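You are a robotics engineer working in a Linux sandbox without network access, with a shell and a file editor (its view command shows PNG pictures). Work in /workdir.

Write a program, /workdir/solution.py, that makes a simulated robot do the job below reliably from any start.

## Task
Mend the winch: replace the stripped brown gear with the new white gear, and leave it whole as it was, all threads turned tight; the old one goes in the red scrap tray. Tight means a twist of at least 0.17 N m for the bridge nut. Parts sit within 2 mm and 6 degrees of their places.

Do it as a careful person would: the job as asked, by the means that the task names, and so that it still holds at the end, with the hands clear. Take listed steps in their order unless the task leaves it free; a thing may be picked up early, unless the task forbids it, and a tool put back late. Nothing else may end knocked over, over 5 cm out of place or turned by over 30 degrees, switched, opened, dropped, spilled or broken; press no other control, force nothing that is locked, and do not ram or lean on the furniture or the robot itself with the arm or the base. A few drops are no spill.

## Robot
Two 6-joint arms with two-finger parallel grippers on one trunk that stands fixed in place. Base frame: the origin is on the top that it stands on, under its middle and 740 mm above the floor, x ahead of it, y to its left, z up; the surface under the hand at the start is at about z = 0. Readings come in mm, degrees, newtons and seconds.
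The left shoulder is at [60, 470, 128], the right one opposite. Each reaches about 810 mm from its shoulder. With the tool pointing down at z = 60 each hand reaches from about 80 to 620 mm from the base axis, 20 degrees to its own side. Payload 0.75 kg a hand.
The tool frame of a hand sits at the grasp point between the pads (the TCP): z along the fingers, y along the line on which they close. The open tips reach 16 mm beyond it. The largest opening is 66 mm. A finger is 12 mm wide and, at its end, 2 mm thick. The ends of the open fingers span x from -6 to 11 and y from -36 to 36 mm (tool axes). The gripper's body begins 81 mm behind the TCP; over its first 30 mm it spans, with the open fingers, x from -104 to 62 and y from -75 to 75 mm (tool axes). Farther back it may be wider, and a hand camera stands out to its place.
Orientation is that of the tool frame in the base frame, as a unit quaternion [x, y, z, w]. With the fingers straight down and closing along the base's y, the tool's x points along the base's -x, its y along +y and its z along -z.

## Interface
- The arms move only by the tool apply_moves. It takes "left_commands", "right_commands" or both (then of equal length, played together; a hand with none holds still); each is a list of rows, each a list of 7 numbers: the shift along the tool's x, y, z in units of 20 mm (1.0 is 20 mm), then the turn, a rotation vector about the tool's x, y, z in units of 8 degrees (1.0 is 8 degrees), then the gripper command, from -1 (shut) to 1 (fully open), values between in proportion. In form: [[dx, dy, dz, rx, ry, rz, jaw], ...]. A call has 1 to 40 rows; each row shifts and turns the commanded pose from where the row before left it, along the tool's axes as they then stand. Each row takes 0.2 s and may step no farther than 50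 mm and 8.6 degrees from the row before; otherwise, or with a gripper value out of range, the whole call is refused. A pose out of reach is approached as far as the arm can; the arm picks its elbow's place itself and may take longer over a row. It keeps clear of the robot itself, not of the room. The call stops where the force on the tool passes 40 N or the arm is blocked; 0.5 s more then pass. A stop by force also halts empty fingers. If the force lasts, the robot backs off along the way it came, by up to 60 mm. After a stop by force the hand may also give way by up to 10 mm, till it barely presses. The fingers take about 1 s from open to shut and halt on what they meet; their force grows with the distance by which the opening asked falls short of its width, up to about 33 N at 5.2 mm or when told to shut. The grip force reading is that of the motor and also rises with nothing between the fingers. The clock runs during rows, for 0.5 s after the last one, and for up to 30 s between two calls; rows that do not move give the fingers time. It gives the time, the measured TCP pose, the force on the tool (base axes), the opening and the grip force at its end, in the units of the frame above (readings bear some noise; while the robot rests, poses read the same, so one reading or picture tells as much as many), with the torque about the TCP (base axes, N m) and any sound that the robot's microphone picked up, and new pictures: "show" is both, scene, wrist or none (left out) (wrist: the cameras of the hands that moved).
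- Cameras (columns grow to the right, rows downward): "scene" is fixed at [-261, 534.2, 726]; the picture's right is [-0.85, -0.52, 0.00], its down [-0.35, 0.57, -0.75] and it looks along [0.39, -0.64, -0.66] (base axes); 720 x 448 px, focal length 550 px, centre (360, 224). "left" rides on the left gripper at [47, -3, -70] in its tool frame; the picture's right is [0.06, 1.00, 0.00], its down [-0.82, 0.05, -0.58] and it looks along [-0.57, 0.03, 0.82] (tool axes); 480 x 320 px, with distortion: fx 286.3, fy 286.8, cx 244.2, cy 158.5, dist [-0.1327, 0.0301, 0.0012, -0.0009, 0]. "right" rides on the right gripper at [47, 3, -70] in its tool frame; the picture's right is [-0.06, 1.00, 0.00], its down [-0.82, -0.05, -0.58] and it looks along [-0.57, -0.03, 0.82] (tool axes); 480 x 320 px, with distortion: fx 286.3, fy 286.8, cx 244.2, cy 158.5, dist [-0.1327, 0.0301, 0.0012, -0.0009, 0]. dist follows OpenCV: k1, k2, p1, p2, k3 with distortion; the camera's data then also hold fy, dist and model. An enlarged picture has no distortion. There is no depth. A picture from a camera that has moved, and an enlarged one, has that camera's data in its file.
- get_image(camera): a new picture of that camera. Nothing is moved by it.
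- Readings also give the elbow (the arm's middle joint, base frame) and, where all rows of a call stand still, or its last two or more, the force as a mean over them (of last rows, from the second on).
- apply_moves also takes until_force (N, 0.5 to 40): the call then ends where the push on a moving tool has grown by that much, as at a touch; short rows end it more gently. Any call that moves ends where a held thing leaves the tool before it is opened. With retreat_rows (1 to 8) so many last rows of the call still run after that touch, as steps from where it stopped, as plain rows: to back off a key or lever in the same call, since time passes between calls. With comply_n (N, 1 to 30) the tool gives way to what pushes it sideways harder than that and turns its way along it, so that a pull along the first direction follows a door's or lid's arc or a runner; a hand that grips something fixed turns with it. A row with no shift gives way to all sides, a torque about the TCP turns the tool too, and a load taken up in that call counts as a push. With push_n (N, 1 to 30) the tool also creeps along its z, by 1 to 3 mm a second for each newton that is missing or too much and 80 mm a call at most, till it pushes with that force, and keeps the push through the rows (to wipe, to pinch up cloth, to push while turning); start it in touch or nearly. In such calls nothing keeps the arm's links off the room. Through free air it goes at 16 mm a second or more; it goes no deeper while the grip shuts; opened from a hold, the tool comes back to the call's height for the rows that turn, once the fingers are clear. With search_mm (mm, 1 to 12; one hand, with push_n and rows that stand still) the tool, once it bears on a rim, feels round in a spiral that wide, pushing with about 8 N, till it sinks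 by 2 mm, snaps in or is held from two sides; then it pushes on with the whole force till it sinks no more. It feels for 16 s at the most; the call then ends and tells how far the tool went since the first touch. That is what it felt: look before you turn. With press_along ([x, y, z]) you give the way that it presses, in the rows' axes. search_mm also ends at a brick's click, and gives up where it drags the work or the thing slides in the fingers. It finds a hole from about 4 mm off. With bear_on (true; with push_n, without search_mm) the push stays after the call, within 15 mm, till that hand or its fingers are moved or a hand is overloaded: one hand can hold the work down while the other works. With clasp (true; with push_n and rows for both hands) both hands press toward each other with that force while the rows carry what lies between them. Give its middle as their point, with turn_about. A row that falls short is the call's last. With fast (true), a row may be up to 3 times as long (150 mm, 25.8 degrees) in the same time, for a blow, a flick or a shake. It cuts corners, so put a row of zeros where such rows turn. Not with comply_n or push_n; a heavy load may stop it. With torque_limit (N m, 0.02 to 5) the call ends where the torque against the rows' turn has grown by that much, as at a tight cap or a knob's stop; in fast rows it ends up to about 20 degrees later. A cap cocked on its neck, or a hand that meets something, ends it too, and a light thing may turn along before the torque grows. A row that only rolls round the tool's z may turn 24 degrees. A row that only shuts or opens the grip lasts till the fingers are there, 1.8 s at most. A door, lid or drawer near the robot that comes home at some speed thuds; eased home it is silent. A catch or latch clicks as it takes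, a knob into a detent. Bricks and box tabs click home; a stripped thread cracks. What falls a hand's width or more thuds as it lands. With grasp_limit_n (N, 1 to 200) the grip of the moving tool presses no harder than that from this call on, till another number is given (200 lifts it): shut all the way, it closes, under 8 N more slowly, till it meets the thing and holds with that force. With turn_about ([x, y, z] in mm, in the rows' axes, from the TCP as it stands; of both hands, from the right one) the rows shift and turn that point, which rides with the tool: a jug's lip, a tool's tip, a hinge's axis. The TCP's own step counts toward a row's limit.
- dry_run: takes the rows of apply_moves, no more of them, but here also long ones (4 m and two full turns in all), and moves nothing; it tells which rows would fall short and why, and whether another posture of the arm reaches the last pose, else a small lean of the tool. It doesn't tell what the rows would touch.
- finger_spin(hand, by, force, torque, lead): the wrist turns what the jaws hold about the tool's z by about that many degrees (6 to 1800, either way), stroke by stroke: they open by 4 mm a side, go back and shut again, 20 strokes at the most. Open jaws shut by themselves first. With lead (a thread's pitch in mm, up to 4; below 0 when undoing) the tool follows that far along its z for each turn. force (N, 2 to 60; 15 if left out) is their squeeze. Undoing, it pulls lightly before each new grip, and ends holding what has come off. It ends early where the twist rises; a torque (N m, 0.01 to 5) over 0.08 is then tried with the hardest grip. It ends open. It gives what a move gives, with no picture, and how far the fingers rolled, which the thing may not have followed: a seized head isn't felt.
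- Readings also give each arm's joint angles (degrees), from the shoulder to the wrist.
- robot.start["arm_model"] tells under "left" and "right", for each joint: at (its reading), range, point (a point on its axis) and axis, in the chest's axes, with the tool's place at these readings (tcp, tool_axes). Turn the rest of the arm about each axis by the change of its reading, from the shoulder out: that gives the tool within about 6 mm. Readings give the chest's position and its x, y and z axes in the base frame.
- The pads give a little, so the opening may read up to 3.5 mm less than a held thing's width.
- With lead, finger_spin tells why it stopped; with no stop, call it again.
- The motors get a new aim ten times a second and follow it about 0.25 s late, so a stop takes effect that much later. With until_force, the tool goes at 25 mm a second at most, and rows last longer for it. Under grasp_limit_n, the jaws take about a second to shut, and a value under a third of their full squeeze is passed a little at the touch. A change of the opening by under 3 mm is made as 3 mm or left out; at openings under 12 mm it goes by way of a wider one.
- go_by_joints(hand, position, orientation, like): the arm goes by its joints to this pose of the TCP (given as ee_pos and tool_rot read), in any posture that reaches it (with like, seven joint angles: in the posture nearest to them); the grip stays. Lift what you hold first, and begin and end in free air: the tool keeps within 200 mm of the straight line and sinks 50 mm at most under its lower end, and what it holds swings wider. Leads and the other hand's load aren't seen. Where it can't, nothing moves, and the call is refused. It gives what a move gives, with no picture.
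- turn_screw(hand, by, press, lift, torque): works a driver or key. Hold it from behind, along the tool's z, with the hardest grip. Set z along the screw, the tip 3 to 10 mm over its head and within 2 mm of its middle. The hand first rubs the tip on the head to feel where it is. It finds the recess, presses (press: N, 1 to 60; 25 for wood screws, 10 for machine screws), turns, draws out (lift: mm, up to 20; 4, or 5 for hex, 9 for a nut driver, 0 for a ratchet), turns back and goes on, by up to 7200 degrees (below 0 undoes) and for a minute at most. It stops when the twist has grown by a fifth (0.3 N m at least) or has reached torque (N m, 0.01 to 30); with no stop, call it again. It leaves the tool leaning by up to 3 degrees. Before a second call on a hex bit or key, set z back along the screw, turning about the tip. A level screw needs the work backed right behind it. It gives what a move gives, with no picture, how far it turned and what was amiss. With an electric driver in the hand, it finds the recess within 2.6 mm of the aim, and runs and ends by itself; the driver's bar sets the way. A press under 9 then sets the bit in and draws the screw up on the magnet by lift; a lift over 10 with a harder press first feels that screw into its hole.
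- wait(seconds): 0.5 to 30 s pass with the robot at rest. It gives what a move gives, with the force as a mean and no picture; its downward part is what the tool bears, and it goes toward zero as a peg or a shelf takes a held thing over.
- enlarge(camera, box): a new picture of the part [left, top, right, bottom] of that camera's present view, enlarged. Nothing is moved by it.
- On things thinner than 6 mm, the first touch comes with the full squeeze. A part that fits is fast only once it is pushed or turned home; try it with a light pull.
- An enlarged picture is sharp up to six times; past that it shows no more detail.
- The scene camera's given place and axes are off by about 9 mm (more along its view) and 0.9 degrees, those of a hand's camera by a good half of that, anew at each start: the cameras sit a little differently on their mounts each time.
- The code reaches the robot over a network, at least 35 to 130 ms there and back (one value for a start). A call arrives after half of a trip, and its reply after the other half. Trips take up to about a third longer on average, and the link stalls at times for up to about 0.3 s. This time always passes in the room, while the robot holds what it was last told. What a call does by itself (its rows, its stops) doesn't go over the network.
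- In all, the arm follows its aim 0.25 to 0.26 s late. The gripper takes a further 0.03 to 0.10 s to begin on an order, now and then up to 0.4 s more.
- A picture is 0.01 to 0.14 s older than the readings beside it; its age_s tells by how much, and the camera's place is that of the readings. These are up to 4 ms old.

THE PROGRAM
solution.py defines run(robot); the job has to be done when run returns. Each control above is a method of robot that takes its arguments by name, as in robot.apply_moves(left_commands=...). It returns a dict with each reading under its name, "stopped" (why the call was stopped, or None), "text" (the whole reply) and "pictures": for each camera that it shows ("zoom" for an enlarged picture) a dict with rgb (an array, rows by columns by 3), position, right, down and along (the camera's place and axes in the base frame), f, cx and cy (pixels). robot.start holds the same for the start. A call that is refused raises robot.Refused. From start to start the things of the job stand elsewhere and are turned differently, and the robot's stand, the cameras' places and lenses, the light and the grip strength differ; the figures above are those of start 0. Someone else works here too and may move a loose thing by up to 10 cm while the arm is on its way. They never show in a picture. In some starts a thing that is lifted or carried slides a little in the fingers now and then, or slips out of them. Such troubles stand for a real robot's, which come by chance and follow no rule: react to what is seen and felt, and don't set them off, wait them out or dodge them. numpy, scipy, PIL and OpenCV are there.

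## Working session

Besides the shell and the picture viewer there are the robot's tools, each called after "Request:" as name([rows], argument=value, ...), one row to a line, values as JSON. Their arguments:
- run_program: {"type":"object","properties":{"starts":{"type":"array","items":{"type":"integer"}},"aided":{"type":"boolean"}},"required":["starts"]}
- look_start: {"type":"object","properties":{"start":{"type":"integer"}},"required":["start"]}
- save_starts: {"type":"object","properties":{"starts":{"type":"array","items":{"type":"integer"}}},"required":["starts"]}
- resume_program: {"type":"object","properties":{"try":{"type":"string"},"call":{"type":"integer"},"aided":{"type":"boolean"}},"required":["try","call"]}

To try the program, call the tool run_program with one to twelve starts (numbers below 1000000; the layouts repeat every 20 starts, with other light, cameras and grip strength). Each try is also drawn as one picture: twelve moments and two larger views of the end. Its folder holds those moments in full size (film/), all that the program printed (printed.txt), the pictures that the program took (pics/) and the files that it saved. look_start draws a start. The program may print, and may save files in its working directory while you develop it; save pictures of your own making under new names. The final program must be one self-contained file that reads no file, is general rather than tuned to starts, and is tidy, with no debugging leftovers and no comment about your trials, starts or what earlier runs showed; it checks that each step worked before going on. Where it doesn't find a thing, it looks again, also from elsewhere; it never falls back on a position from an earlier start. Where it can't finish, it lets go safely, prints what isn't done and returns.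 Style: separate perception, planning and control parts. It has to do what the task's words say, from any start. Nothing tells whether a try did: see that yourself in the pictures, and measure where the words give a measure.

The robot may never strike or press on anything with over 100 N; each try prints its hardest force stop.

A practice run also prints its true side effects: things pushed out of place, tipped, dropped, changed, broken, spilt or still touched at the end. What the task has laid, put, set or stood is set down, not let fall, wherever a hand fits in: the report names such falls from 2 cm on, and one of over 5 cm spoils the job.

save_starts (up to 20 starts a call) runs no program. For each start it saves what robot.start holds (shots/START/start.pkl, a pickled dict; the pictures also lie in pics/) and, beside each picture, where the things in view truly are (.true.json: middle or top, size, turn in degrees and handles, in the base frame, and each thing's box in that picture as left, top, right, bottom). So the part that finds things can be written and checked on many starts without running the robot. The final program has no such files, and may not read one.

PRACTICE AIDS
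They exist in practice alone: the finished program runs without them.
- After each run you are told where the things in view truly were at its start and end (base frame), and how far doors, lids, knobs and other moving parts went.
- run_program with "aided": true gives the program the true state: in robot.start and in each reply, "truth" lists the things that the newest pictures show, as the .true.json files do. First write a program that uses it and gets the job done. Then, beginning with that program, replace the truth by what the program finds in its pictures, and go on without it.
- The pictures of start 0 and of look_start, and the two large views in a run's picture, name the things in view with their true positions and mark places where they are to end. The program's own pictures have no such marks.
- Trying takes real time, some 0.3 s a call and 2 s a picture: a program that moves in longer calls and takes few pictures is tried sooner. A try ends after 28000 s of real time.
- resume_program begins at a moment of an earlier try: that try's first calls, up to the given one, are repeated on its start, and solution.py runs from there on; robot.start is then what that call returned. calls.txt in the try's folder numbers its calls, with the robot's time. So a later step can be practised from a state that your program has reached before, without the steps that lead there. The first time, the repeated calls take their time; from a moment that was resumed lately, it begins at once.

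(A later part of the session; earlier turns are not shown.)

```bash
cd /workdir; cat src/10_geometry.py src/20_shapes.py src/25_model.py
```

```text
import cv2
import numpy as np
from scipy.spatial import ConvexHull
from scipy.spatial.transform import Rotation

# ============================================================================
# Geometry: poses are 4 x 4 matrices, lengths are mm, angles are degrees
# ============================================================================

EX, EY, EZ = np.eye(3)


def unit(v):
    return v / np.maximum(np.linalg.norm(v, axis=-1, keepdims=True), 1e-9)


def turn(vector):
    """Rotation matrix of a rotation vector."""
    return Rotation.from_rotvec(np.radians(vector)).as_matrix()


def turn_of(matrix):
    """Rotation vector of a rotation matrix."""
    return np.degrees(Rotation.from_matrix(matrix).as_rotvec())


def pose(position=(0, 0, 0), rotation=None):
    result = np.eye(4)
    result[:3, 3] = position
    if rotation is not None:
        result[:3, :3] = rotation
    return result


def upright(position, yaw=0.0):
    return pose(position, turn(EZ * yaw))


def inverse(frame):
    return pose(-frame[:3, :3].T @ frame[:3, 3], frame[:3, :3].T)


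def carry(frame, points):
    return np.asarray(points, float) @ frame[:3, :3].T + frame[:3, 3]


def shifted(frame, offset):
    return pose(offset) @ frame


def twisted(frame, twist):
    """The frame shifted by twist[:3] and turned about its origin by twist[3:]."""
    return pose(frame[:3, 3] + twist[:3], turn(twist[3:]) @ frame[:3, :3])


def twist_between(start, end):
    return np.r_[end[:3, 3] - start[:3, 3], turn_of(end[:3, :3] @ start[:3, :3].T)]


def yaw_of(frame):
    return float(np.degrees(np.arctan2(frame[1, 0], frame[0, 0])))


def tilt_of(frame):
    return float(np.degrees(np.arccos(np.clip(frame[2, 2], -1, 1))))


def wrapped(angle, period=360.0):
    return (angle + period / 2) % period - period / 2


def fingers_down(position, yaw):
    """Tool pose with the fingers straight down and the camera looking toward yaw."""
    return pose(position, turn(EZ * yaw) @ np.diag([-1.0, 1.0, -1.0]))


# ============================================================================
# Shapes: simple solids that give their edges and can be hit by rays
# ============================================================================

SKIN = 0.2


def slab(origin, rays, low, high):
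    """Ray parameters at which rays enter and leave the range low..high of one axis."""
    rays = np.where(np.abs(rays) < 1e-9, 1e-9, rays)
    a, b = (low - origin) / rays, (high - origin) / rays
    return np.minimum(a, b), np.maximum(a, b)


def line_samples(start, end, step):
    start, end = np.asarray(start, float), np.asarray(end, float)
    count = max(2, int(np.linalg.norm(end - start) / step))
    share = (np.arange(count)[:, None] + 0.5) / count
    return start + share * (end - start), np.tile(unit(end - start), (count, 1))


class Cylinder:
    """An upright cylinder. Its edges are any of t(op rim), b(ottom rim) and s(ides)."""

    def __init__(self, x, y, radius, low, high, colour, edges="tbs", step=2.0):
        self.centre, self.radius, self.low, self.high = np.array([x, y], float), radius, low, high
        self.colour, self.kinds, self.step = colour, edges, step

    def hit(self, origin, rays):
        offset = origin[:2] - self.centre
        a = np.maximum((rays[:, :2] ** 2).sum(1), 1e-12)
        b = rays[:, :2] @ offset
        square = b * b - a * (offset @ offset - (self.radius - SKIN) ** 2)
        root = np.sqrt(np.maximum(square, 0))
        enter, leave = slab(origin[2], rays[:, 2], self.low, self.high - SKIN)
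        enter, leave = np.maximum(enter, (-b - root) / a), np.minimum(leave, (root - b) / a)
        return np.where((square > 0) & (enter < leave) & (enter > 0), enter, np.inf)

    def edges(self, eye):
        count = max(14, int(2 * np.pi * round(self.radius) / self.step))
        angle = np.arange(count) * 2 * np.pi / count
        radial = np.c_[np.cos(angle), np.sin(angle), np.zeros(count)]
        for kind, z in (("t", self.high), ("b", self.low)):
            if kind in self.kinds:
                yield np.r_[self.centre, z] + self.radius * radial, np.cross(EZ, radial)
        offset = eye[:2] - self.centre
        if "s" in self.kinds:
            spread = np.arccos(min(1.0, self.radius / max(np.linalg.norm(offset), 1e-6)))
            for side in np.arctan2(offset[1], offset[0]) + np.array([-spread, spread]):
                foot = self.centre + self.radius * np.array([np.cos(side), np.sin(side)])
                yield line_samples([*foot, self.low], [*foot, self.high], self.step)


class Block:
    """A box whose top edges are rounded by fillet and whose corners are left out over corner."""

    def __init__(self, low, high, colour, fillet=0.0, corner=2.0, edges="tb", step=3.0):
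        self.low, self.high = np.array(low, float), np.array(high, float)
        self.colour, self.fillet, self.corner, self.kinds, self.step = colour, fillet, corner, edges, step

    def hit(self, origin, rays):
        skin = SKIN + 0.3 * self.fillet
        enter, leave = slab(origin, rays, self.low + [skin, skin, 0], self.high - skin)
        enter, leave = enter.max(1), leave.min(1)
        return np.where((enter < leave) & (enter > 0), enter, np.inf)

    def edges(self, eye):
        for axis in (0, 1):
            for sign, place in ((-1, self.low[axis]), (1, self.high[axis])):
                outward = sign * np.eye(3)[axis]
                start, end = self.low + self.corner, self.high - self.corner
                start[axis] = end[axis] = place
                facing = sign * (eye[axis] - place) > 0
                if facing and "b" in self.kinds:
                    start[2] = end[2] = self.low[2]
                    yield line_samples(start, end, self.step)
                if "t" in self.kinds and not (facing and self.fillet):
                    start[2] = end[2] = self.high[2]
                    points, along = line_samples(start, end, self.step)
                    points -= self.fillet * (outward + EZ)
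                    normal = unit(np.cross(along, eye - points))
                    yield points + self.fillet * normal * np.sign(normal @ (outward + EZ))[:, None], along


class Hull:
    """A convex solid, with edges between the listed pairs of its corners."""

    def __init__(self, corners, pairs, colour, step=1.0):
        self.corners, self.pairs, self.colour, self.step = np.array(corners, float), pairs, colour, step
        self.faces = ConvexHull(self.corners).equations

    def hit(self, origin, rays):
        closing = rays @ self.faces[:, :3].T
        closing = np.where(np.abs(closing) < 1e-9, 1e-9, closing)
        distance = -(self.faces[:, :3] @ origin + self.faces[:, 3] + SKIN) / closing
        enter = np.where(closing < 0, distance, -np.inf).max(1)
        leave = np.where(closing > 0, distance, np.inf).min(1)
        return np.where((enter < leave) & (enter > 0), enter, np.inf)

    def edges(self, eye):
        for a, b in self.pairs:
            yield line_samples(self.corners[a], self.corners[b], self.step)


class Placed:
    """A solid that is set into another frame."""

    def __init__(self, solid, frame):
        self.solid, self.frame, self.back, self.colour = solid, frame, inverse(frame), solid.colour

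    def hit(self, origin, rays):
        return self.solid.hit(carry(self.back, origin), rays @ self.frame[:3, :3])

    def edges(self, eye):
        for points, along in self.solid.edges(carry(self.back, eye)):
            yield carry(self.frame, points), along @ self.frame[:3, :3].T


# ============================================================================
# What the things look like. The winch's frame lies on the table under the
# middle pin, with y toward the first gear and x toward the motor's side.
# ============================================================================

TABLE, BLUE, METAL, BLACK = (180, 168, 138), (70, 88, 112), (200, 200, 198), (48, 48, 47)
YELLOW, RED, GREEN, BROWN = (225, 180, 50), (170, 62, 55), (62, 125, 72), (130, 105, 72)
WHITE, BRASS, HOLE = (210, 206, 196), (165, 122, 40), (120, 120, 118)

TIP = np.array([2.5, 0.0, 16.0])


def fingers(opening):
    """The ends of both fingers, in the tool's frame."""
    corners = np.array([(-5, 0, 0), (5, 0, 0), (5, 1.6, 0), (-5, 1.6, 0),
                        (-18.3, 3.7, -36), (18.3, 3.7, -36), (11.8, 18.1, -36), (-11.8, 18.1, -36)])
    return [Hull((corners + [0, opening / 2, 0]) * [1, side, 1] + TIP, [(0, 1), (0, 4), (2, 6)], BLACK)
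            for side in (-1, 1)]


def finger_bulk(opening):
    """Corners of two convex lumps a finger that hold all of it that the hand's camera sees."""
    blade = np.array([(-5, 0, 0), (5, 0, 0), (5, 1.6, 0), (-27.2, 6.2, -60), (16.3, 6.2, -60), (16.3, 29, -60)])
    root = np.array([(13, 3.7, -38), (13, 60, -38), (24, 5, -50), (24, 60, -50),
                     (24, 5, -66), (24, 60, -66), (-20, 6, -60), (-20, 60, -60)])
    return [(lump + [0, opening / 2, 0]) * [1, side, 1] + TIP for lump in (blade, root) for side in (-1, 1)]


STUD_Y, STUD_TOP, PIN_TOP = 86.0, 90.0, 78.0


def frame_solids():
    """The fixed parts of the winch."""
    solids = [Block([-37, -100, 0], [62.5, 100, 30], BLUE, fillet=2.5, corner=4, edges="t"),
              Cylinder(40.4, 40, 14.5, 31, 38.5, BRASS, ""), Cylinder(40.4, 40, 9.6, 31, 39.2, BRASS, "t")]
    for y in (-STUD_Y, STUD_Y):
        solids += [Cylinder(0, y, 7, 30, 72, METAL), Cylinder(0, y, 3, 72, STUD_TOP, METAL, "s")]
    for y, collar, top in ((40, 31, PIN_TOP), (0, 41, PIN_TOP), (-40, 51, 66)):
        solids += [Cylinder(0, y, 7, 30, collar, BRASS), Cylinder(0, y, 3, collar, top, METAL, "s")]
    return solids


def gear_solids(colour, height):
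    return [Cylinder(0, 0, 29.5, 0, 7.5, colour, ""), Cylinder(0, 0, 24.5, 0, 8, colour, "t"),
            Cylinder(0, 0, 14.5, 8, 19.5, colour, ""), Cylinder(0, 0, 7, 20, height, colour, "ts", 1.0)]


def output_gear_solids():
    return [Cylinder(0, 0, 29.5, 0, 7.5, RED, ""), Cylinder(0, 0, 24.5, 0, 8, RED, "t"),
            Cylinder(0, 0, 9, 8, 42, RED, "")]


def bridge_solids():
    return [Block([-15, -100, 0], [15, 100, 8], METAL, corner=8),
            *(Cylinder(0, y, 3.3, 7, 8.01, HOLE, "t") for y in (-STUD_Y, 0, 40, STUD_Y))]


def drum_solids():
    return [Cylinder(0, 0, 19, 19, 22, YELLOW), Cylinder(0, 0, 15, 3, 19, YELLOW, "s"), Cylinder(0, 0, 19, 0, 3, YELLOW)]


def nut_solids():
    return [Cylinder(0, 0, 12.1, 3.2, 14.8, BLACK, step=1.5)]


class Part:
    """A part of the winch and where it is believed to be. Its frame lies in the middle of its foot.

    seat: its foot in the winch's frame; clear: the height of its foot when just off its pins;
    width: what the fingers take hold of; tips: how high above its foot the fingertips go.
    """

    def __init__(self, name, solids, radius, height, seat, clear, width, tips):
        self.name, self.solids, self.radius, self.height = name, solids, radius, height
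        self.seat, self.clear, self.width, self.tips = pose(seat), clear, width, tips
        self.frame, self.fitted, self.in_hand = None, False, None


def make_parts():
    parts = [Part("drum", drum_solids(), 19, 22, (0, -40, 81), 93, 38, 9),
             Part("far nut", nut_solids(), 12.5, 15, (0, -STUD_Y, 80), STUD_TOP, 25, 4),
             Part("near nut", nut_solids(), 12.5, 15, (0, STUD_Y, 80), STUD_TOP, 25, 4),
             Part("bridge", bridge_solids(), 100, 8, (0, 0, 72), 93, 30, 1.5),
             Part("red gear", output_gear_solids(), 29.5, 42, (0, -40, 51), PIN_TOP, 18, 13),
             Part("green gear", gear_solids(GREEN, 30), 29.5, 30, (0, 0, 41), PIN_TOP, 14, 21.5),
             Part("brown gear", gear_solids(BROWN, 40), 29.5, 40, (0, 40, 31), PIN_TOP, 14, 24),
             Part("white gear", gear_solids(WHITE, 40), 29.5, 40, (0, 40, 31), PIN_TOP, 14, 24)]
    return {part.name: part for part in parts}
```

```bash
cd /workdir; cat src/30_vision.py src/60_world.py
```

```text
# ============================================================================
# Perception: pictures, and the fitting of shapes to their edges
# ============================================================================

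def camera_pose(data):
    axes = np.c_[data["right"], data["down"], data["along"]]
    return pose(data["position"], Rotation.from_matrix(axes).as_matrix())


class Picture:
    """A picture with its lens. Points are given in the camera's frame."""

    def __init__(self, data):
        self.rgb = np.asarray(data["rgb"]).astype(np.float32)
        self.smooth = cv2.GaussianBlur(self.rgb, (0, 0), 0.7)
        self.size = np.array(self.rgb.shape[1::-1])
        self.focal = np.array([data["f"], data.get("fy", data["f"])], float)
        self.centre = np.array([data["cx"], data["cy"]], float) - 0.5
        self.distortion = np.array(data.get("dist", np.zeros(5)), float)
        self.covered = np.zeros(self.rgb.shape[:2], np.uint8)

    def project(self, points):
        plane = points[..., :2] / np.maximum(points[..., 2:], 1.0)
        x, y = plane[..., 0], plane[..., 1]
        k1, k2, p1, p2, k3 = self.distortion
        r2 = np.minimum(x * x + y * y, 2.0)
        gain = 1 + r2 * (k1 + r2 * (k2 + r2 * k3))
        bent = np.stack([x * gain + 2 * p1 * x * y + p2 * (r2 + 2 * x * x),
                         y * gain + p1 * (r2 + 2 * y * y) + 2 * p2 * x * y], -1)
        return bent * self.focal + self.centre

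    def rays(self, pixels):
        pixels = np.asarray(pixels, float)
        rays = np.concatenate([(pixels - self.centre) / self.focal, np.ones_like(pixels[..., :1])], -1)
        if self.distortion.any():
            for _ in range(8):
                rays[..., :2] += (pixels - self.project(rays)) / self.focal
        return unit(rays)

    def shows(self, pixels, margin=2):
        """Which pixels lie in the picture and are not covered by the fingers."""
        inside = ((pixels >= margin) & (pixels <= self.size - 1 - margin)).all(-1)
        index = np.clip(np.rint(pixels), 0, self.size - 1).astype(int)
        return inside & (self.covered[index[..., 1], index[..., 0]] == 0)

    def cover(self, lumps):
        """Mark as covered what lies behind these convex lumps."""
        for lump in lumps:
            a, b = np.triu_indices(len(lump), 1)
            points = (lump[a] + np.linspace(0, 1, 12)[:, None, None] * (lump[b] - lump[a])).reshape(-1, 3)
            points = points[(points[:, 2] > 8) & (np.linalg.norm(points[:, :2], axis=1) < 1.4 * points[:, 2])]
            if len(points) > 2:
                cv2.fillConvexPoly(self.covered, cv2.convexHull(np.rint(self.project(points)).astype(np.int32)), 1)
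        self.covered = cv2.dilate(self.covered, np.ones((5, 5), np.uint8))

    def sample(self, pixels, image=None):
        """Values at a two-dimensional array of pixels."""
        image = self.smooth if image is None else image
        return cv2.remap(image, pixels.astype(np.float32), None, cv2.INTER_LINEAR, borderMode=cv2.BORDER_REPLICATE)


def cast(bodies, rays):
    """Distance to and colour of what each ray from the camera meets first.

    A body is a pair: its solids and its pose in the camera's frame.
    """
    depth = np.full(len(rays), np.inf)
    colour = np.tile(np.array(TABLE, float), (len(rays), 1))
    for solids, frame in bodies:
        eye, local = inverse(frame)[:3, 3], rays @ frame[:3, :3]
        for solid in solids:
            distance = solid.hit(eye, local)
            nearer = distance < depth
            if nearer.any():
                depth[nearer], colour[nearer] = distance[nearer], solid.colour
    return depth, colour


class Outline:
    """The edge points of a body that a picture should show, with the colour step across each."""

    def __init__(self, picture, solids, frame, others=()):
        eye = inverse(frame)[:3, 3]
        pieces = [(p, t, np.full(len(p), i)) for i, solid in enumerate(solids) for p, t in solid.edges(eye)]
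        points, along, owner = (np.concatenate(part) for part in zip(*pieces))
        seen = carry(frame, points)
        pixels = picture.project(seen)
        tangent = picture.project(carry(frame, points + 0.2 * along)) - pixels
        normal = unit(tangent)[:, ::-1] * [1, -1]
        bodies = [(solids, frame), *others]
        distance = np.linalg.norm(seen, axis=1)
        keep = (seen[:, 2] > 20) & picture.shows(pixels) & (cast(bodies, unit(seen))[0] > distance - 0.3)
        keep &= np.linalg.norm(tangent, axis=1) * distance > 0.05 * picture.focal[0]
        aside = normal * (0.7 * picture.focal[0] / distance)[:, None]
        before, after = (cast(bodies, picture.rays(pixels + side * aside))[1] for side in (-1, 1))
        self.points, self.pixels, self.normal, self.owner = points[keep], pixels[keep], normal[keep], owner[keep]
        self.step = np.log((after[keep] + 15) / (before[keep] + 15))
        self.scale = picture.focal[0] / np.median(distance)

    def response(self, gradient):
        """How well relative colour gradients (point, place, channel) agree with the expected steps."""
        step_light = self.step.mean(1)
        step_hue = self.step - step_light[:, None]
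        size = np.linalg.norm(step_hue, axis=1)
        light = gradient.mean(-1)
        hue = np.einsum("npc,nc->np", gradient, unit(step_hue))
        signed = light * np.sign(step_light)[:, None]
        light = np.where((np.abs(step_light) > 0.9)[:, None], np.maximum(signed, 0), np.abs(light))
        trust = np.clip(size / 0.4, 0, 1)[:, None]
        return np.maximum(0, 1.5 * trust * hue + (1 - 0.6 * trust) * light)

    def profiles(self, picture, reach):
        """Edge response along each point's normal, at whole pixels from -reach to reach."""
        offsets = np.arange(-reach - 1, reach + 2)
        line = self.pixels[:, None] + offsets[None, :, None] * self.normal[:, None]
        tangent = self.normal[:, None, ::-1] * [1, -1]
        colours = sum(picture.sample(line + k * tangent) for k in (-1.2, 0, 1.2)) / 3
        level = cv2.blur(colours, (7, 1), borderType=cv2.BORDER_REPLICATE)[:, 1:-1] + 20
        response = self.response((colours[:, 2:] - colours[:, :-2]) / level)
        return response * picture.shows(line[:, 1:-1], 1)


def edge_peaks(response, count=4):
    """Places (in pixels from the middle) and strengths of the best few maxima of each profile."""
    left, middle, right = response[:, :-2], response[:, 1:-1], response[:, 2:]
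    peaks = np.where((middle >= left) & (middle > right) & (left > 0) & (right > 0), middle, 0)
    order = np.argsort(-peaks, axis=1)[:, :count]
    left, middle, right, peaks = (np.take_along_axis(a, order, 1) for a in (left, middle, right, peaks))
    fine = 0.5 * (right - left) / np.maximum(2 * middle - left - right, 1e-6)
    return order + 1 - response.shape[1] // 2 + np.clip(fine, -0.5, 0.5), peaks


class Fit:
    """The pose of a body that best explains a picture's edges.

    The guess may be wrong by a shift and a turn in the axes of pivot, with the spreads in sigma.
    support is the share of the expected edge points that were found; covariance is the doubt that is left.
    """

    def __init__(self, picture, solids, guess, pivot, sigma, others=(), search=True):
        self.picture, self.solids, self.guess, self.pivot, self.others = picture, solids, guess, pivot, others
        self.sigma = np.array(sigma, float)
        self.twist, self.covariance = np.zeros(6), np.diag(self.sigma ** 2)
        self.support, self.count = 0.0, 0
        for breadth in (1.0, 0.35) if search else ():
            self.search(breadth)
        for widths in ((2.5, 1.8, 1.3), (1.5, 1.0, 0.8, 0.7)):
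            self.refine(widths)

    def moved(self, twist):
        return self.pivot @ twisted(np.eye(4), twist) @ inverse(self.pivot) @ self.guess

    @property
    def frame(self):
        return self.moved(self.twist)

    def linearise(self):
        """The outline at the present pose, and how far each part of a twist moves its points."""
        self.outline = outline = Outline(self.picture, self.solids, self.frame, self.others)
        self.count = len(outline.points)
        moves = [self.picture.project(carry(self.moved(self.twist + 0.05 * e), outline.points)) - outline.pixels
                 for e in np.eye(6)]
        return outline, np.einsum("kni,ni->nk", np.array(moves), outline.normal) / 0.05

    def search(self, breadth):
        """Move to the best of many random twists, narrowing in on it."""
        outline, slope = self.linearise()
        if self.count < 12:
            return
        spread = breadth * self.sigma
        reach = int(np.clip(2.6 * np.percentile(np.linalg.norm(slope * spread, axis=1), 80), 5, 70))
        response = outline.profiles(self.picture, reach)
        response = (response / (response + 0.12)).astype(np.float32)
        rows = np.arange(self.count)[::max(1, self.count // 220)]
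        random = np.random.default_rng(0)
        best = np.zeros((1, 6))
        for share in (1.0, 0.5, 0.3, 0.15, 0.08):
            blur = max(0.7, 0.1 * share * reach)
            table = cv2.GaussianBlur(cv2.dilate(response, np.ones((1, 2 * int(blur / 2) + 1))), (0, 1), blur)
            trials = best[random.integers(len(best), size=2500)] + random.normal(size=(2500, 6)) * spread * share
            trials[:len(best)] = best
            place = np.clip(np.rint(trials @ slope[rows].T).astype(int) + reach, 0, 2 * reach)
            score = table[rows, place].mean(1) - 0.003 * (((trials + self.twist) / self.sigma) ** 2).sum(1)
            best = trials[np.argsort(-score)[:max(1, int(60 * share))]]
        self.twist = self.twist + best[0]

    def refine(self, widths):
        """Least squares on the nearest strong edges, with a window that narrows."""
        outline, slope = self.linearise()
        if self.count < 12:
            self.support = 0.0
            return
        places, strengths = edge_peaks(outline.profiles(self.picture, 7))
        strengths = strengths ** 2 / (strengths ** 2 + 0.07 ** 2)
        change, rows = np.zeros(6), np.arange(self.count)
        for width in np.repeat(widths, 2):
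            misfit = places - (slope @ change)[:, None]
            merit = strengths * np.exp(-0.5 * (misfit / width) ** 2)
            choice = merit.argmax(1)
            weight = merit[rows, choice]
            information = (slope.T * weight) @ slope + np.diag(self.sigma ** -2.0)
            pull = slope.T @ (weight * misfit[rows, choice]) - (self.twist + change) / self.sigma ** 2
            change = change + np.linalg.solve(information, pull)
        self.twist = self.twist + change
        self.covariance = np.linalg.inv(information)
        self.weight, self.misfit = weight, misfit[rows, choice]
        self.support = float(np.mean(weight > 0.15))


# ============================================================================
# Perception: what the hands' cameras tell about the hands and the parts
# ============================================================================

class World:
    """Where the winch and the parts are believed to be."""

    def __init__(self):
        self.winch, self.fixed, self.parts = None, frame_solids(), make_parts()

    def seat(self, part):
        return self.winch @ part.seat

    def winch_solids(self):
        fitted = [Placed(solid, part.seat) for part in self.parts.values() if part.fitted for solid in part.solids]
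        return self.fixed + fitted

    def calibrate(self, arm, picture):
        """Find from the fingers how the camera sits on the hand."""
        picture.covered[:] = 0
        fit = Fit(picture, fingers(arm.opening), arm.mount, arm.mount @ pose(TIP), [6, 6, 6, 0.4, 0.4, 0.4])
        if fit.support > 0.7:
            arm.mount = fit.frame
        return fit.support > 0.7

    def sight_winch(self, arm, picture):
        """Correct the belief about the tool's pose by the winch."""
        tool = arm.tool
        view = arm.mount @ inverse(tool)
        spread = arm.error.move_to(arm.reading, arm.jacobian)
        held = [(arm.held.solids, arm.mount @ arm.held.in_hand)] if arm.held else []
        sigma = np.maximum(spread, [2.5, 2.5, 2.5, 0.8, 0.8, 0.8])
        fit = Fit(picture, self.winch_solids(), view @ self.winch, view @ pose(tool[:3, 3]), sigma, held)
        if fit.support < 0.5 or fit.count < 40:
            return False
        arm.error.update(twist_between(tool, self.winch @ inverse(fit.frame) @ arm.mount), fit.covariance)
        return True

    def sight_held(self, arm, picture):
        """Correct the belief about how the part lies in the fingers."""
        part = arm.held
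        winch = [(self.winch_solids(), inverse(arm.camera) @ self.winch)]
        fit = Fit(picture, part.solids, arm.mount @ part.in_hand, arm.mount @ pose(TIP), [2, 0.4, 2, 0.7, 2.5, 0.7], winch)
        if fit.support < 0.45:
            return False
        part.in_hand = inverse(arm.mount) @ fit.frame
        return True
```

```bash
cd /workdir; cat src/50_arm.py dev/hooks.py dev/t_dis.py dev/build.sh dev/lib.py
```

```text
# ============================================================================
# Control: one arm, from its joints to moves of its tool
# ============================================================================

class Kinematics:
    """Forward and inverse kinematics of an arm, in the poses that its motors read."""

    JOINTS = [0, 1, 3, 4, 5, 6]

    def __init__(self, model, chest):
        self.rest = np.array(model["at"])[self.JOINTS]
        self.limits = np.array(model["range"])[self.JOINTS]
        self.points = np.array(model["point"])[self.JOINTS] + chest
        self.axes = unit(np.array(model["axis"])[self.JOINTS])
        self.tool = pose(np.array(model["tcp"]) + chest, Rotation.from_matrix(np.array(model["tool_axes"]).T).as_matrix())
        self.shoulder = self.points[1]

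    def forward(self, joints):
        """The tool's pose, and the twist that one degree of each joint gives it."""
        chain, points, axes = np.eye(4), [], []
        for point, axis, rotation in zip(self.points, self.axes, turn(self.axes * (joints - self.rest)[:, None])):
            points.append(carry(chain, point))
            axes.append(chain[:3, :3] @ axis)
            chain = chain @ pose(point - rotation @ point, rotation)
        tool = chain @ self.tool
        return tool, np.hstack([np.radians(np.cross(axes, tool[:3, 3] - np.array(points))), axes]).T

    def solve(self, target, joints):
        """Joint angles near the given ones that bring the tool nearest to target, and the miss in mm."""
        weights = np.array([1, 1, 1, 3, 3, 3])
        for _ in range(40):
            tool, jacobian = self.forward(joints)
            miss = twist_between(tool, target) * weights
            if np.linalg.norm(miss) < 0.01:
                break
            jacobian = jacobian * weights[:, None]
            step = np.linalg.solve(jacobian.T @ jacobian + 0.02 * np.eye(6), jacobian.T @ miss)
            joints = np.clip(joints + step * min(1, 20 / np.abs(step).max()), *self.limits.T)
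        return joints, float(np.linalg.norm(miss))


class ReadingError:
    """A Kalman filter for the twist from the tool's pose as read to its true pose.

    It is the sum of joint offsets, a constant twist, and a local part that fades as the tool moves on.
    """

    LOCAL = np.array([1.5, 1.5, 1.5, 0.4, 0.4, 0.4])
    PLAY = np.array([0.5, 0.5, 0.5, 0.12, 0.12, 0.2])
    FLOOR = np.array([0.1, 0.1, 0.15, 0.15, 0.15, 0.1])

    def __init__(self, reading):
        self.state, self.anchor = np.zeros(18), reading
        self.covariance = np.diag(np.r_[[0.7] * 6, [14, 14, 7, 2.5, 2.5, 4], self.LOCAL] ** 2)

    def kept(self, reading):
        return np.exp(-np.linalg.norm(twist_between(self.anchor, reading)) / 200)

    def twist(self, reading, jacobian):
        return jacobian @ self.state[:6] + self.state[6:12] + self.kept(reading) * self.state[12:]

    def move_to(self, reading, jacobian):
        """Age the estimate for a new pose; gives the spread of the twist there."""
        kept = self.kept(reading)
        fade = np.r_[np.ones(12), np.full(6, kept)]
        self.state, self.covariance = self.state * fade, self.covariance * np.outer(fade, fade)
        self.covariance[12:, 12:] += np.diag((1 - kept ** 2) * self.LOCAL ** 2 + self.PLAY ** 2)
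        self.anchor, self.basis = reading, np.hstack([jacobian, np.eye(6), np.eye(6)])
        return np.sqrt(np.diag(self.basis @ self.covariance @ self.basis.T))

    def update(self, surprise, covariance):
        spread = self.basis @ self.covariance @ self.basis.T + 2 * covariance + np.diag(self.FLOOR ** 2)
        gain = self.covariance @ self.basis.T @ np.linalg.inv(spread)
        self.state = self.state + gain @ surprise
        self.covariance = self.covariance - gain @ self.basis @ self.covariance


class Arm:
    """One arm. Targets and the tool's pose are true poses, as far as they are known."""

    OPEN = 66.0
    RUN_UP = np.array([1.2, 1.2, 1.2, 1.5, 1.5, 2.0])
    STRETCH = 592.0

    def __init__(self, robot, side):
        self.robot, self.side = robot, side
        self.kinematics = Kinematics(robot.start["arm_model"][side], np.array(robot.start["chest position"]))
        self.take(robot.start)
        self.aim, self.lag, self.jaw = self.reading, np.zeros(6), 1.0
        self.error = ReadingError(self.reading)
        self.mount = inverse(camera_pose(robot.start["pictures"][side])) @ self.reading
        self.held = None

    def take(self, reply):
        """Keep the readings of a reply."""
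        name = self.side + "_"
        self.reply, self.stopped = reply, reply.get("stopped")
        self.reading = pose(reply[name + "ee_pos"], Rotation.from_quat(reply[name + "tool_rot"]).as_matrix())
        self.joints = np.array(reply[name + "joint angles"])[Kinematics.JOINTS]
        self.jacobian = self.kinematics.forward(self.joints)[1]
        self.force, self.moment = np.array(reply[name + "force"]), np.array(reply[name + "moment"])
        self.opening = reply[name + "gripper_width"]

    @property
    def tool(self):
        return twisted(self.reading, self.error.twist(self.reading, self.jacobian))

    @property
    def camera(self):
        return self.tool @ inverse(self.mount)

    def heading(self, position):
        """The direction from the shoulder to a place."""
        offset = position - self.kinematics.shoulder
        return float(np.degrees(np.arctan2(offset[1], offset[0])))

    def stretch(self, position):
        """The distance from shoulder to wrist with the fingers straight down at a place."""
        wrist = np.linalg.norm(self.kinematics.points[4] - self.kinematics.tool[:3, 3])
        return float(np.linalg.norm(position + wrist * EZ - self.kinematics.shoulder))

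    def reading_for(self, target):
        """The reading at which the tool is truly at target, and the arm's Jacobian there."""
        reading, joints = target, self.joints
        for _ in range(2):
            joints = self.kinematics.solve(reading, joints)[0]
            jacobian = self.kinematics.forward(joints)[1]
            reading = twisted(target, -self.error.twist(reading, jacobian))
        return reading, jacobian

    def aim_for(self, target):
        return twisted(self.reading_for(target)[0], -self.lag)

    def play(self, aims, rest=1, **options):
        """Send the command through (pose, mm a row) pairs. Tells whether it got to the end."""
        rows = []
        for aim, step in aims:
            twist = twist_between(self.aim, aim)
            count = int(max(np.linalg.norm(twist[:3]) / step, np.linalg.norm(twist[3:]) / min(8, step))) + 1
            for _ in range(count):
                following = twisted(self.aim, twist / count)
                change, self.aim = inverse(self.aim) @ following, following
                rows.append([*map(float, change[:3, 3] / 20), *map(float, turn_of(change[:3, :3]) / 8), self.jaw])
        rows += [[0.0] * 6 + [self.jaw]] * rest
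        while rows:
            batch, rows = rows[:40], rows[40:]
            wanted = {key: value for key, value in options.items() if key != "show" or not rows}
            self.take(self.robot.apply_moves(**{self.side + "_commands": batch}, **wanted))
            if self.stopped:
                break
        off = twist_between(self.aim, self.reading)
        if self.stopped or np.linalg.norm(off[:3]) > 25 or np.linalg.norm(off[3:]) > 8:
            self.resync()
            return False
        return True

    def resync(self):
        """Take the command to lie where the tool is, after the robot has changed it by itself."""
        self.aim, self.lag = self.reading, np.zeros(6)

    def glide(self, *targets, step=35, **options):
        return self.play([(self.aim_for(target), step) for target in targets], **options)

    def nudge(self, offset, step=10, **options):
        """Move the tool truly by this offset, without letting it turn."""
        start = self.tool
        change = twist_between(self.reading_for(start)[0], self.reading_for(shifted(start, offset))[0])
        return self.play([(twisted(self.aim, change), step)], **options)

    def settle(self, target, **options):
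        """Come down on target with a run-up in every joint, so that their friction always acts alike."""
        reading, jacobian = self.reading_for(target)
        aim = twisted(reading, -self.lag)
        rise = np.linalg.lstsq(jacobian, np.r_[10 * EZ, np.zeros(3)], rcond=None)[0]
        run_up = np.where(rise < -0.1, -1, 1) * np.maximum(np.abs(rise), self.RUN_UP)
        arrived = self.play([(twisted(aim, jacobian @ run_up), 30), (aim, 6)], **options)
        if arrived:
            self.lag = twist_between(self.aim, self.reading)
        return arrived

    def set_jaws(self, opening, **options):
        self.jaw = float(np.clip(2 * opening / self.OPEN - 1, -1, 1))
        self.play([], rest=2, **options)

    def spin(self, **options):
        self.take(self.robot.finger_spin(hand=self.side, **options))
        self.resync()

    def picture(self, box=None):
        """The present picture of the hand's camera, or an enlarged part of it."""
        if box is not None:
            data = self.robot.enlarge(camera=self.side, box=[int(v) for v in box])["pictures"]["zoom"]
        else:
            data = (self.reply.get("pictures") or {}).get(self.side)
            if data is None:
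                data = self.robot.get_image(camera=self.side)["pictures"][self.side]
        picture = Picture(data)
        picture.cover([carry(self.mount, lump) for lump in finger_bulk(self.opening)])
        return picture



# ---------------------------------------------------------------- development hooks
import pickle, time as _time
np.set_printoptions(precision=1, suppress=True, linewidth=220)
_LOG = open("log.txt", "w"); _N = [0]; _T0 = _time.time()
def log(*a):
    print(*a, file=_LOG, flush=True)
_take = Arm.take
def _logged_take(self, reply):
    _take(self, reply)
    if hasattr(self, "error"):
        log(f"  [{reply['time_s']:.0f}] {self.side[0]} tool", self.tool[:3, 3], "tilt", turn_of(self.tool[:3, :3] @ fingers_down([0,0,0], yaw_of(self.tool) + 180)[:3, :3].T)[:2],
            f"yaw {wrapped(yaw_of(self.tool) + 180):.1f} lag", twist_between(self.aim, self.reading), "F", self.force, "M", np.array2string(self.moment, precision=2), "w", self.opening, reply[self.side + "_grip_force"], reply.get("stopped") or "",
            *[l for l in reply["text"].split("\n") if not l.startswith(("time_s", "left_", "right_", "chest", "right joints", "left joints"))])
Arm.take = _logged_take
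_fit = Fit.__init__
_FITS = open("fits.pkl", "wb")
def _logged_fit(self, picture, solids, guess, pivot, sigma, others=(), **k):
    _fit(self, picture, solids, guess, pivot, sigma, others, **k)
    import sys
    who = sys._getframe(1).f_code.co_name
    if not hasattr(picture, "n"):
        picture.n = _N[0] = _N[0] + 1
        pickle.dump(dict(kind="pic", n=picture.n, rgb=picture.rgb.astype(np.uint8), focal=picture.focal, centre=picture.centre, dist=picture.distortion, covered=np.packbits(picture.covered)), _FITS)
    pickle.dump(dict(kind="fit", n=picture.n, who=who, guess=guess, pivot=pivot, sigma=self.sigma, frame=self.frame, support=self.support, pixels=self.outline.pixels, weight=getattr(self, "weight", None), others=[f for _, f in others], state=_STATE()), _FITS); _FITS.flush()
    log(f"    fit#{picture.n} {who} n={self.count} sup={self.support:.2f}", self.twist, "sd", np.array2string(np.sqrt(np.diag(self.covariance)), precision=2))
Fit.__init__ = _logged_fit
_JOB = []
def _STATE():
    if not _JOB: return None
    j = _JOB[0]
    return dict(parts={n: (p.frame, p.fitted, p.in_hand) for n, p in j.world.parts.items()}, winch=j.world.winch,
                arms={a.side: (a.tool, a.mount, a.reading, a.joints, a.opening, a.held and a.held.name) for a in j.arms})
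class Job: pass
def run(robot):
    Tr={x['name']:x for x in robot.start['truth']}
    j=Job();j.world=w=World();j.arms=L,R=[Arm(robot,s) for s in('left','right')]
    c=np.array(Tr['bearing bridge']['centre'])*[1,1,0]
    w.winch=pose(c)
    for p in w.parts.values():
        p.fitted=p.name!='white gear';p.frame=w.seat(p)
    _JOB.append(j)
    rest={}
    for a,sg in((L,1),(R,-1)):
        w.calibrate(a,a.picture())
        rest[a]=fingers_down([300,sg*470,240],0)
        a.glide(rest[a])
    def above(a,p,yaw,z): return fingers_down([*p[:2],z],yaw)
    def look(a):
        pic=a.picture()
        if a.held: w.sight_held(a,pic)
        w.sight_winch(a,pic)
    def align(a,T,tol=.8):
        for i in range(5):
            a.settle(T,show='wrist');look(a)
            m=twist_between(a.tool,T);log('   miss',m)
            if np.linalg.norm(m[:2])<tol and np.linalg.norm(m[3:5])<.6:return
    def grab(a,p,yaw):
        log('== grab',p.name)
        f=w.seat(p)[:3,3];z=f[2]+p.tips+16
        a.jaw=2*(p.width+22)/66-1
        a.glide(above(a,f,yaw,170))
        align(a,above(a,f,yaw,max(f[2]+p.height+16+8,z+12)))
        a.nudge([0,0,z-a.tool[2,3]],step=4,until_force=10,show='wrist');look(a)
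        a.set_jaws(0,show='wrist');look(a)
    def got(a,p):
        p.in_hand=inverse(a.tool)@w.seat(p);p.fitted=False;a.held=p
    def lift(a,p):
        a.nudge([0,0,p.clear-p.seat[2,3]+15],step=4,show='wrist');look(a)
        a.picture([150,30,340,170])
        log('in hand',p.in_hand[:3,3],turn_of(p.in_hand[:3,:3]))
    def park(a,p,xy,yaw):
        log('== park',p.name)
        a.glide(above(a,a.tool[:3,3],yaw_of(a.tool)+180,165),above(a,xy,yaw,170),above(a,xy,yaw,p.tips+16+25))
        a.nudge([0,0,-35],step=2,until_force=5)
        a.play([],rest=2)
        a.set_jaws(p.width+20,show='wrist');a.held=None
        a.nudge([0,0,50],step=10,show='wrist');a.picture([120,0,360,160])
        a.glide(above(a,xy,yaw,170))
    def shots(a):
        for dy,z,yaw in((-100,170,80),(-40,150,0)):
            a.glide(above(a,c+[-20*(yaw==0),dy,0],yaw,z),show='wrist');look(a);a.picture([110,0,370,173])
        d=np.array(c+[0,0,55])-sc['position'];z=d@sc['along'];u=sc['cx']+sc['f']*(d@sc['right'])/z;v=sc['cy']+sc['f']*(d@sc['down'])/z;s=sc['f']/z*110
        a.glide(above(a,c+[0,-250,0],45,190))
        robot.enlarge(camera='scene',box=[int(u-s),int(v-s*.62),int(u+s),int(v+s*.62)])
    sc=robot.start['pictures']['scene']
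    P=w.parts
    R.glide(above(R,c+[0,-130,0],80,200),show='wrist');look(R)
    p=P['drum'];grab(R,p,80);got(R,p);lift(R,p);park(R,p,c+[-60,-180,0],80)
    shots(R)
    p=P['far nut'];grab(R,p,80)
    for k in range(6):
        R.spin(by=-720,lead=-1.0,torque=.5)
        log(R.reply['text']);log([t for t in R.reply.get('truth',[]) if 'nut' in t['name']])
        d=robot.get_image(camera='right');log([t for t in d.get('truth',[]) if 'nut' in t['name']])
        if 'come off' in R.reply['text'] or 'came off' in R.reply['text']:break
#!/bin/bash
# usage: build.sh [tail.py ...]
cd /workdir; cat src/[0-9]*.py "$@" > solution.py; python3 -m py_compile solution.py && wc -l solution.py
import glob,pickle,sys,os
src=''.join(open(f).read() for f in sorted(glob.glob('/workdir/src/[0-8]*.py')))
exec(compile(src,'/workdir/src/all','exec'),globals())
from mont import mont
np.set_printoptions(precision=2,suppress=True,linewidth=200)
def draw(pic,outs,z=1,cols=((255,0,255),(0,255,255),(0,255,0),(255,128,0))):
    im=cv2.resize(pic.rgb.astype(np.uint8),None,fx=z,fy=z,interpolation=cv2.INTER_CUBIC)
    cov=cv2.resize(pic.covered,None,fx=z,fy=z,interpolation=cv2.INTER_NEAREST)
    cs,_=cv2.findContours(cov,cv2.RETR_LIST,cv2.CHAIN_APPROX_NONE);cv2.drawContours(im,cs,-1,(90,90,200),1)
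    for k,o in enumerate(outs):
        for p in (o.pixels if hasattr(o,'pixels') else o):
            q=(p+.5)*z-.5
            cv2.circle(im,(int(round(q[0]*8)),int(round(q[1]*8))),6,cols[k%len(cols)],-1,cv2.LINE_AA,3)
    return im
```

```bash
cd /workdir; grep -v -E "^(left_|right_|chest|time_s|\[\{|fingers rolled|strokes)" runs/009_start19/log.txt | cut -c1-260; cat runs/009_start19/calls.txt | tail -18
```

```text
    fit#1 calibrate n=107 sup=1.00 [-1.1 -0.1 -4.2  0.  -0.5 -0.2] sd [0.1  0.07 0.15 0.21 0.21 0.2 ]
  [3] l tool [298.4 468.4 237.6] tilt [-1.   0.1] yaw -0.1 lag [-1.6 -1.6 -2.4 -1.   0.1 -0.1] F [ 7.9 -1.4  4. ] M [0.14 0.16 0.1 ] w 65.9 0.0 
    fit#2 calibrate n=101 sup=1.00 [ 2.7  3.6 -3.4  0.1 -0.3  0.1] sd [0.11 0.08 0.17 0.21 0.24 0.22]
  [6] r tool [ 300.6 -468.4  239.9] tilt [0.8 0. ] yaw 0.2 lag [ 0.6  1.6 -0.1  0.8  0.   0.2] F [7.2 1.  3.8] M [-0.04  0.1  -0.11] w 65.9 0.1 
  [9] r tool [ 234.9 -134.   198.9] tilt [-0.1 -0.2] yaw 79.4 lag [-0.1 -4.  -1.1 -0.1 -0.2 -0.6] F [-4.  -8.1 -4.2] M [ 0.05 -0.07 -0.08] w 65.9 0.0 
    fit#3 sight_winch n=736 sup=0.93 [-0.4  3.1 -0.7  0.8  0.5  1.2] sd [0.21 0.18 0.43 0.09 0.09 0.05]
== grab drum
  [10] r tool [236.2 -42.8 169.1] tilt [-0.5 -0.4] yaw 80.1 lag [ 1.2 -2.8 -0.9 -0.5 -0.4  0.1] F [ -3.8 -12.   -3.2] M [ 0.03 -0.09  0.09] w 60.1 0.0 
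  [12] r tool [234.5 -39.1 131.9] tilt [ 0.5 -0.3] yaw 79.9 lag [-0.5  0.9  4.9  0.5 -0.2 -0.1] F [-0.5 -0.7  2.9] M [ 0.08  0.04 -0.11] w 60.1 0.1 
    fit#4 sight_winch n=576 sup=0.95 [-0.5 -0.7 -0.6  0.1  0.2 -0.2] sd [0.07 0.07 0.16 0.07 0.06 0.04]
   miss [ 0.  -1.6 -5.4 -0.5  0.4 -0.1]
  [14] r tool [233.6 -39.5 125.8] tilt [-0.1 -0.3] yaw 79.9 lag [-2.   1.4  3.7  0.5 -0.5 -0.2] F [-0.4  2.   4.4] M [-0.09  0.09 -0.09] w 60.1 0.1 
    fit#5 sight_winch n=576 sup=0.95 [-0.   0.2  0.1  0.  -0.  -0. ] sd [0.06 0.06 0.15 0.06 0.05 0.04]
   miss [ 1.4 -0.3  1.3  0.1  0.2  0.1]
  [16] r tool [235.7 -39.9 127.1] tilt [-0.   0.1] yaw 80.0 lag [-1.3  1.4  3.9  0.4 -0.4 -0.2] F [0.5 2.2 3.4] M [-0.08  0.09 -0.1 ] w 60.1 0.1 
    fit#6 sight_winch n=580 sup=0.94 [ 0.3 -0.3  0.  -0.  -0.   0.1] sd [0.06 0.06 0.15 0.07 0.05 0.04]
   miss [-0.5 -0.3 -0.1  0.  -0.1  0. ]
  [18] r tool [235.9 -39.2 106.5] tilt [0.1 0.1] yaw 80.0 lag [-0.8  1.9  4.4  0.6 -0.4 -0.1] F [-0.2  0.9  3.5] M [-0.1   0.08 -0.07] w 60.1 0.0 
    fit#7 sight_winch n=530 sup=0.91 [-0.4  0.3  0.   0.1 -0.  -0.1] sd [0.04 0.05 0.11 0.06 0.05 0.03]
  [20] r tool [236.3 -40.9 105.2] tilt [-0.5  0.2] yaw 80.2 lag [-0.7  0.5  3.1  0.  -0.3 -0.1] F [-3.1 -5.   1.4] M [ 0.07 -0.11 -0.08] w 35.0 33.2 
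    fit#8 sight_winch n=431 sup=0.81 [ 0.6 -0.5 -0.2  0.1  0.4  0.2] sd [0.08 0.08 0.15 0.07 0.07 0.04]
  [22] r tool [235.2 -41.8 120.6] tilt [-1.9  0.6] yaw 80.0 lag [-1.4 -1.  -8.6 -1.3  0.2 -0. ] F [-2.3 -1.8 -5.2] M [ 0.09  0.04 -0.07] w 35.0 33.4 
    fit#9 sight_held n=104 sup=0.83 [-0.1 -0.6  0.1 -0.7 -0.6  0.1] sd [0.1  0.07 0.18 0.36 0.25 0.7 ]
    fit#9 sight_winch n=344 sup=0.95 [-0.1  0.6  0.2 -0.2 -0.  -0.1] sd [0.1  0.12 0.21 0.09 0.08 0.04]
in hand [-0.7  0.4 24.3] [-115.5  137.5   -2. ]
== park drum
  [25] r tool [ 178.8 -180.1   51.6] tilt [ 0.1 -0.3] yaw 79.6 lag [ 2.6  1.3  5.5  0.6 -0.7 -0.5] F [1.  0.7 3.7] M [-0.11 -0.03 -0.02] w 35.0 33.3 
  [29] r tool [ 178.2 -179.6   24.2] tilt [-0.  -0.1] yaw 79.9 lag [ 2.   1.9 13.1  0.4 -0.5 -0.2] F [0.  0.8 0.4] M [ 0.07 -0.13 -0.02] w 35.0 33.5 stopped in row 17 (right hand): the force on the tool changed by as much as was asked; the commanded pose now l
  [30] r tool [ 178.1 -179.7   24.2] tilt [-0.1 -0. ] yaw 79.9 lag [-0.1 -0.1  0.  -0.1  0.1  0. ] F [ 0.8  4.8 -0.5] M [-0.08 -0.08 -0.07] w 34.9 33.3 
  [32] r tool [ 178.1 -179.7   24.2] tilt [-0.1 -0. ] yaw 79.9 lag [-0.1 -0.1  0.  -0.1  0.1  0. ] F [ 0.2 -0.3  0.2] M [-0.08  0.07 -0.04] w 58.0 0.1 
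  [34] r tool [ 175.1 -185.    68. ] tilt [-1.2  0.7] yaw 80.2 lag [-3.1 -5.4 -6.2 -1.2  0.8  0.3] F [-0.1 -0.1 -6.5] M [ 0.12 -0.03 -0.06] w 58.0 0.1 
  [36] r tool [ 175.2 -183.1  163.1] tilt [-1.2  0.7] yaw 80.2 lag [ 0.2 -3.1 -6.9 -1.2  0.7  0.2] F [ 0.7 -0.6 -5.4] M [0.11 0.06 0.05] w 58.0 0.0 
  [37] r tool [ 231.8 -101.5  169. ] tilt [-0.5  0.5] yaw 80.4 lag [-3.2 -1.5 -1.  -0.5  0.4  0.4] F [-4.9 -8.3 -2.5] M [ 0.06 -0.04 -0.13] w 58.0 0.0 
    fit#10 sight_winch n=619 sup=0.94 [-0.1  0.   0.3  0.  -0.   0. ] sd [0.16 0.14 0.34 0.09 0.08 0.04]
  [40] r tool [214.1 -43.6 147.2] tilt [-0.8  0.2] yaw 0.5 lag [-0.9 -3.6 -2.8 -0.8  0.2  0.5] F [ -4.  -11.1  -2.7] M [0.07 0.07 0.07] w 58.0 0.0 
    fit#11 sight_winch n=403 sup=0.95 [ 1.  -1.2 -0.8 -0.   0.1  0. ] sd [0.14 0.23 0.21 0.11 0.09 0.07]
  [43] r tool [ 235.8 -248.8  188. ] tilt [-0.2  0.4] yaw 45.3 lag [ 0.8  1.2 -2.  -0.2  0.4  0.3] F [3.8 7.  2.4] M [ 0.03 -0.1  -0.07] w 58.0 0.1 
== grab far nut
  [45] r tool [233.7 -88.9 168.2] tilt [-0.3  0.2] yaw 79.8 lag [-1.3 -2.9 -1.8 -0.3  0.2 -0.2] F [-4.  -9.9 -3.3] M [ 0.1   0.01 -0.11] w 46.9 0.1 
  [47] r tool [231.7 -84.7 122. ] tilt [0.1 0.1] yaw 80.2 lag [-3.3  1.3  3.   0.1  0.1  0.2] F [0.  2.2 3. ] M [-0.06  0.07 -0.09] w 46.9 0.0 
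    fit#12 sight_winch n=540 sup=0.92 [-0.9  0.3  0.6  0.  -0.1 -0.1] sd [0.08 0.09 0.21 0.07 0.07 0.04]
   miss [ 2.4 -1.  -2.5 -0.1 -0.2 -0.3]
  [49] r tool [234.5 -86.5 117.9] tilt [-0.  -0.2] yaw 80.0 lag [-3.8  0.9  1.9  0.1 -0.1  0.2] F [-0.1  2.8  4.4] M [-0.06  0.08 -0.13] w 46.9 0.1 
    fit#13 sight_winch n=519 sup=0.92 [ 0.  -0.1  0.1  0.1  0.   0. ] sd [0.08 0.09 0.21 0.07 0.07 0.04]
   miss [0.5 0.3 1.2 0.1 0.2 0. ]
  [51] r tool [235.5 -86.8 100.4] tilt [-0.1 -0.2] yaw 80.0 lag [-2.8  0.4  2.4  0.1 -0.1  0.2] F [0.1 1.6 3.1] M [-0.06  0.11 -0.11] w 46.9 0.0 
    fit#14 sight_winch n=449 sup=0.91 [-0.  -0.  -0.1  0.   0.   0. ] sd [0.06 0.09 0.17 0.07 0.07 0.04]
  [52] r tool [234.5 -86.6 100.4] tilt [-0.1 -0.1] yaw 80.1 lag [-3.8  0.6  2.3  0.1  0.   0.3] F [0.4 1.6 4.6] M [-0.2   0.02 -0.14] w 23.5 32.8 
    fit#15 sight_winch n=285 sup=0.85 [-0.1  0.1  0.1  0.  -0.1  0. ] sd [0.1  0.12 0.2  0.07 0.09 0.05]
  [88] r tool [233.8 -87.8 100.4] tilt [-0.9 -0.5] yaw -120.0 lag [ -4.4  -0.4   2.2   0.5  -1.1 160.3] F [-0.9 -4.4  0.6] M [ 0.25  0.14 -0.1 ] w 23.8 13.1 the arm has no room for the strokes fingers rolled: -133.0 strokes: 5 stopped: the arm has no room for 
stopped: the arm has no room for the strokes
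  [143] r tool [232.1 -85.3  86.5] tilt [-2.6 -2. ] yaw -117.3 lag [ -1.8   2.4 -13.9  -1.8  -1.5   2.7] F [ 0.  -3.5  2.7] M [0.22 0.14 0.25] w 39.1 15.6 the arm has no room for the strokes fingers rolled: -3.0 strokes: 3 stopped: the arm has no room for the 
stopped: the arm has no room for the strokes
  [170] r tool [231.1 -86.9  86.2] tilt [-3.5 -2.4] yaw -117.1 lag [-1.  -1.6 -0.3 -0.8 -0.4  0.2] F [ 1.3 -4.1  0.1] M [0.2  0.2  0.19] w 38.1 15.8 the arm has no room for the strokes fingers rolled: -3.0 strokes: 3 stopped: the arm has no room for the stroke
stopped: the arm has no room for the strokes
  [236] r tool [229.9 -84.5  75.8] tilt [-3.5 -2.8] yaw -116.5 lag [ -1.2   2.3 -10.4  -0.   -0.4   0.7] F [1.9 0.6 3.1] M [-0.11 -0.05  0.12] w 65.9 0.0  fingers rolled: -3.0 strokes: 3
  [304] r tool [229.8 -86.8  77.9] tilt [-5.3 -3.4] yaw -139.6 lag [ -0.1  -2.3   2.1  -0.7  -2.  -23.1] F [-2.9 -4.6 -0.6] M [-0.09 -0.06  0.06] w 65.9 0.0  fingers rolled: -3.0 strokes: 3
  [358] r tool [231.1 -89.9  60.9] tilt [-6.1 -4.1] yaw -114.9 lag [  1.3  -3.2 -17.   -2.1   1.3  24.8] F [-0.3  1.1  2.4] M [0.17 0.01 0.08] w 32.3 13.7 the grip shut on nothing fingers rolled: -1.0 strokes: 1 stopped: the grip shut on nothing
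stopped: the grip shut on nothing
24 43.0 s enlarge
25 44.8 s apply_moves
26 46.9 s apply_moves
27 48.8 s apply_moves
28 50.8 s apply_moves
29 52.3 s apply_moves
30 87.7 s finger_spin
31 87.8 s get_image
32 142.7 s finger_spin
33 142.8 s get_image
34 170.3 s finger_spin
35 170.5 s get_image
36 235.7 s finger_spin
37 235.8 s get_image
38 304.4 s finger_spin
39 304.7 s get_image
40 357.7 s finger_spin
41 357.8 s get_image
```

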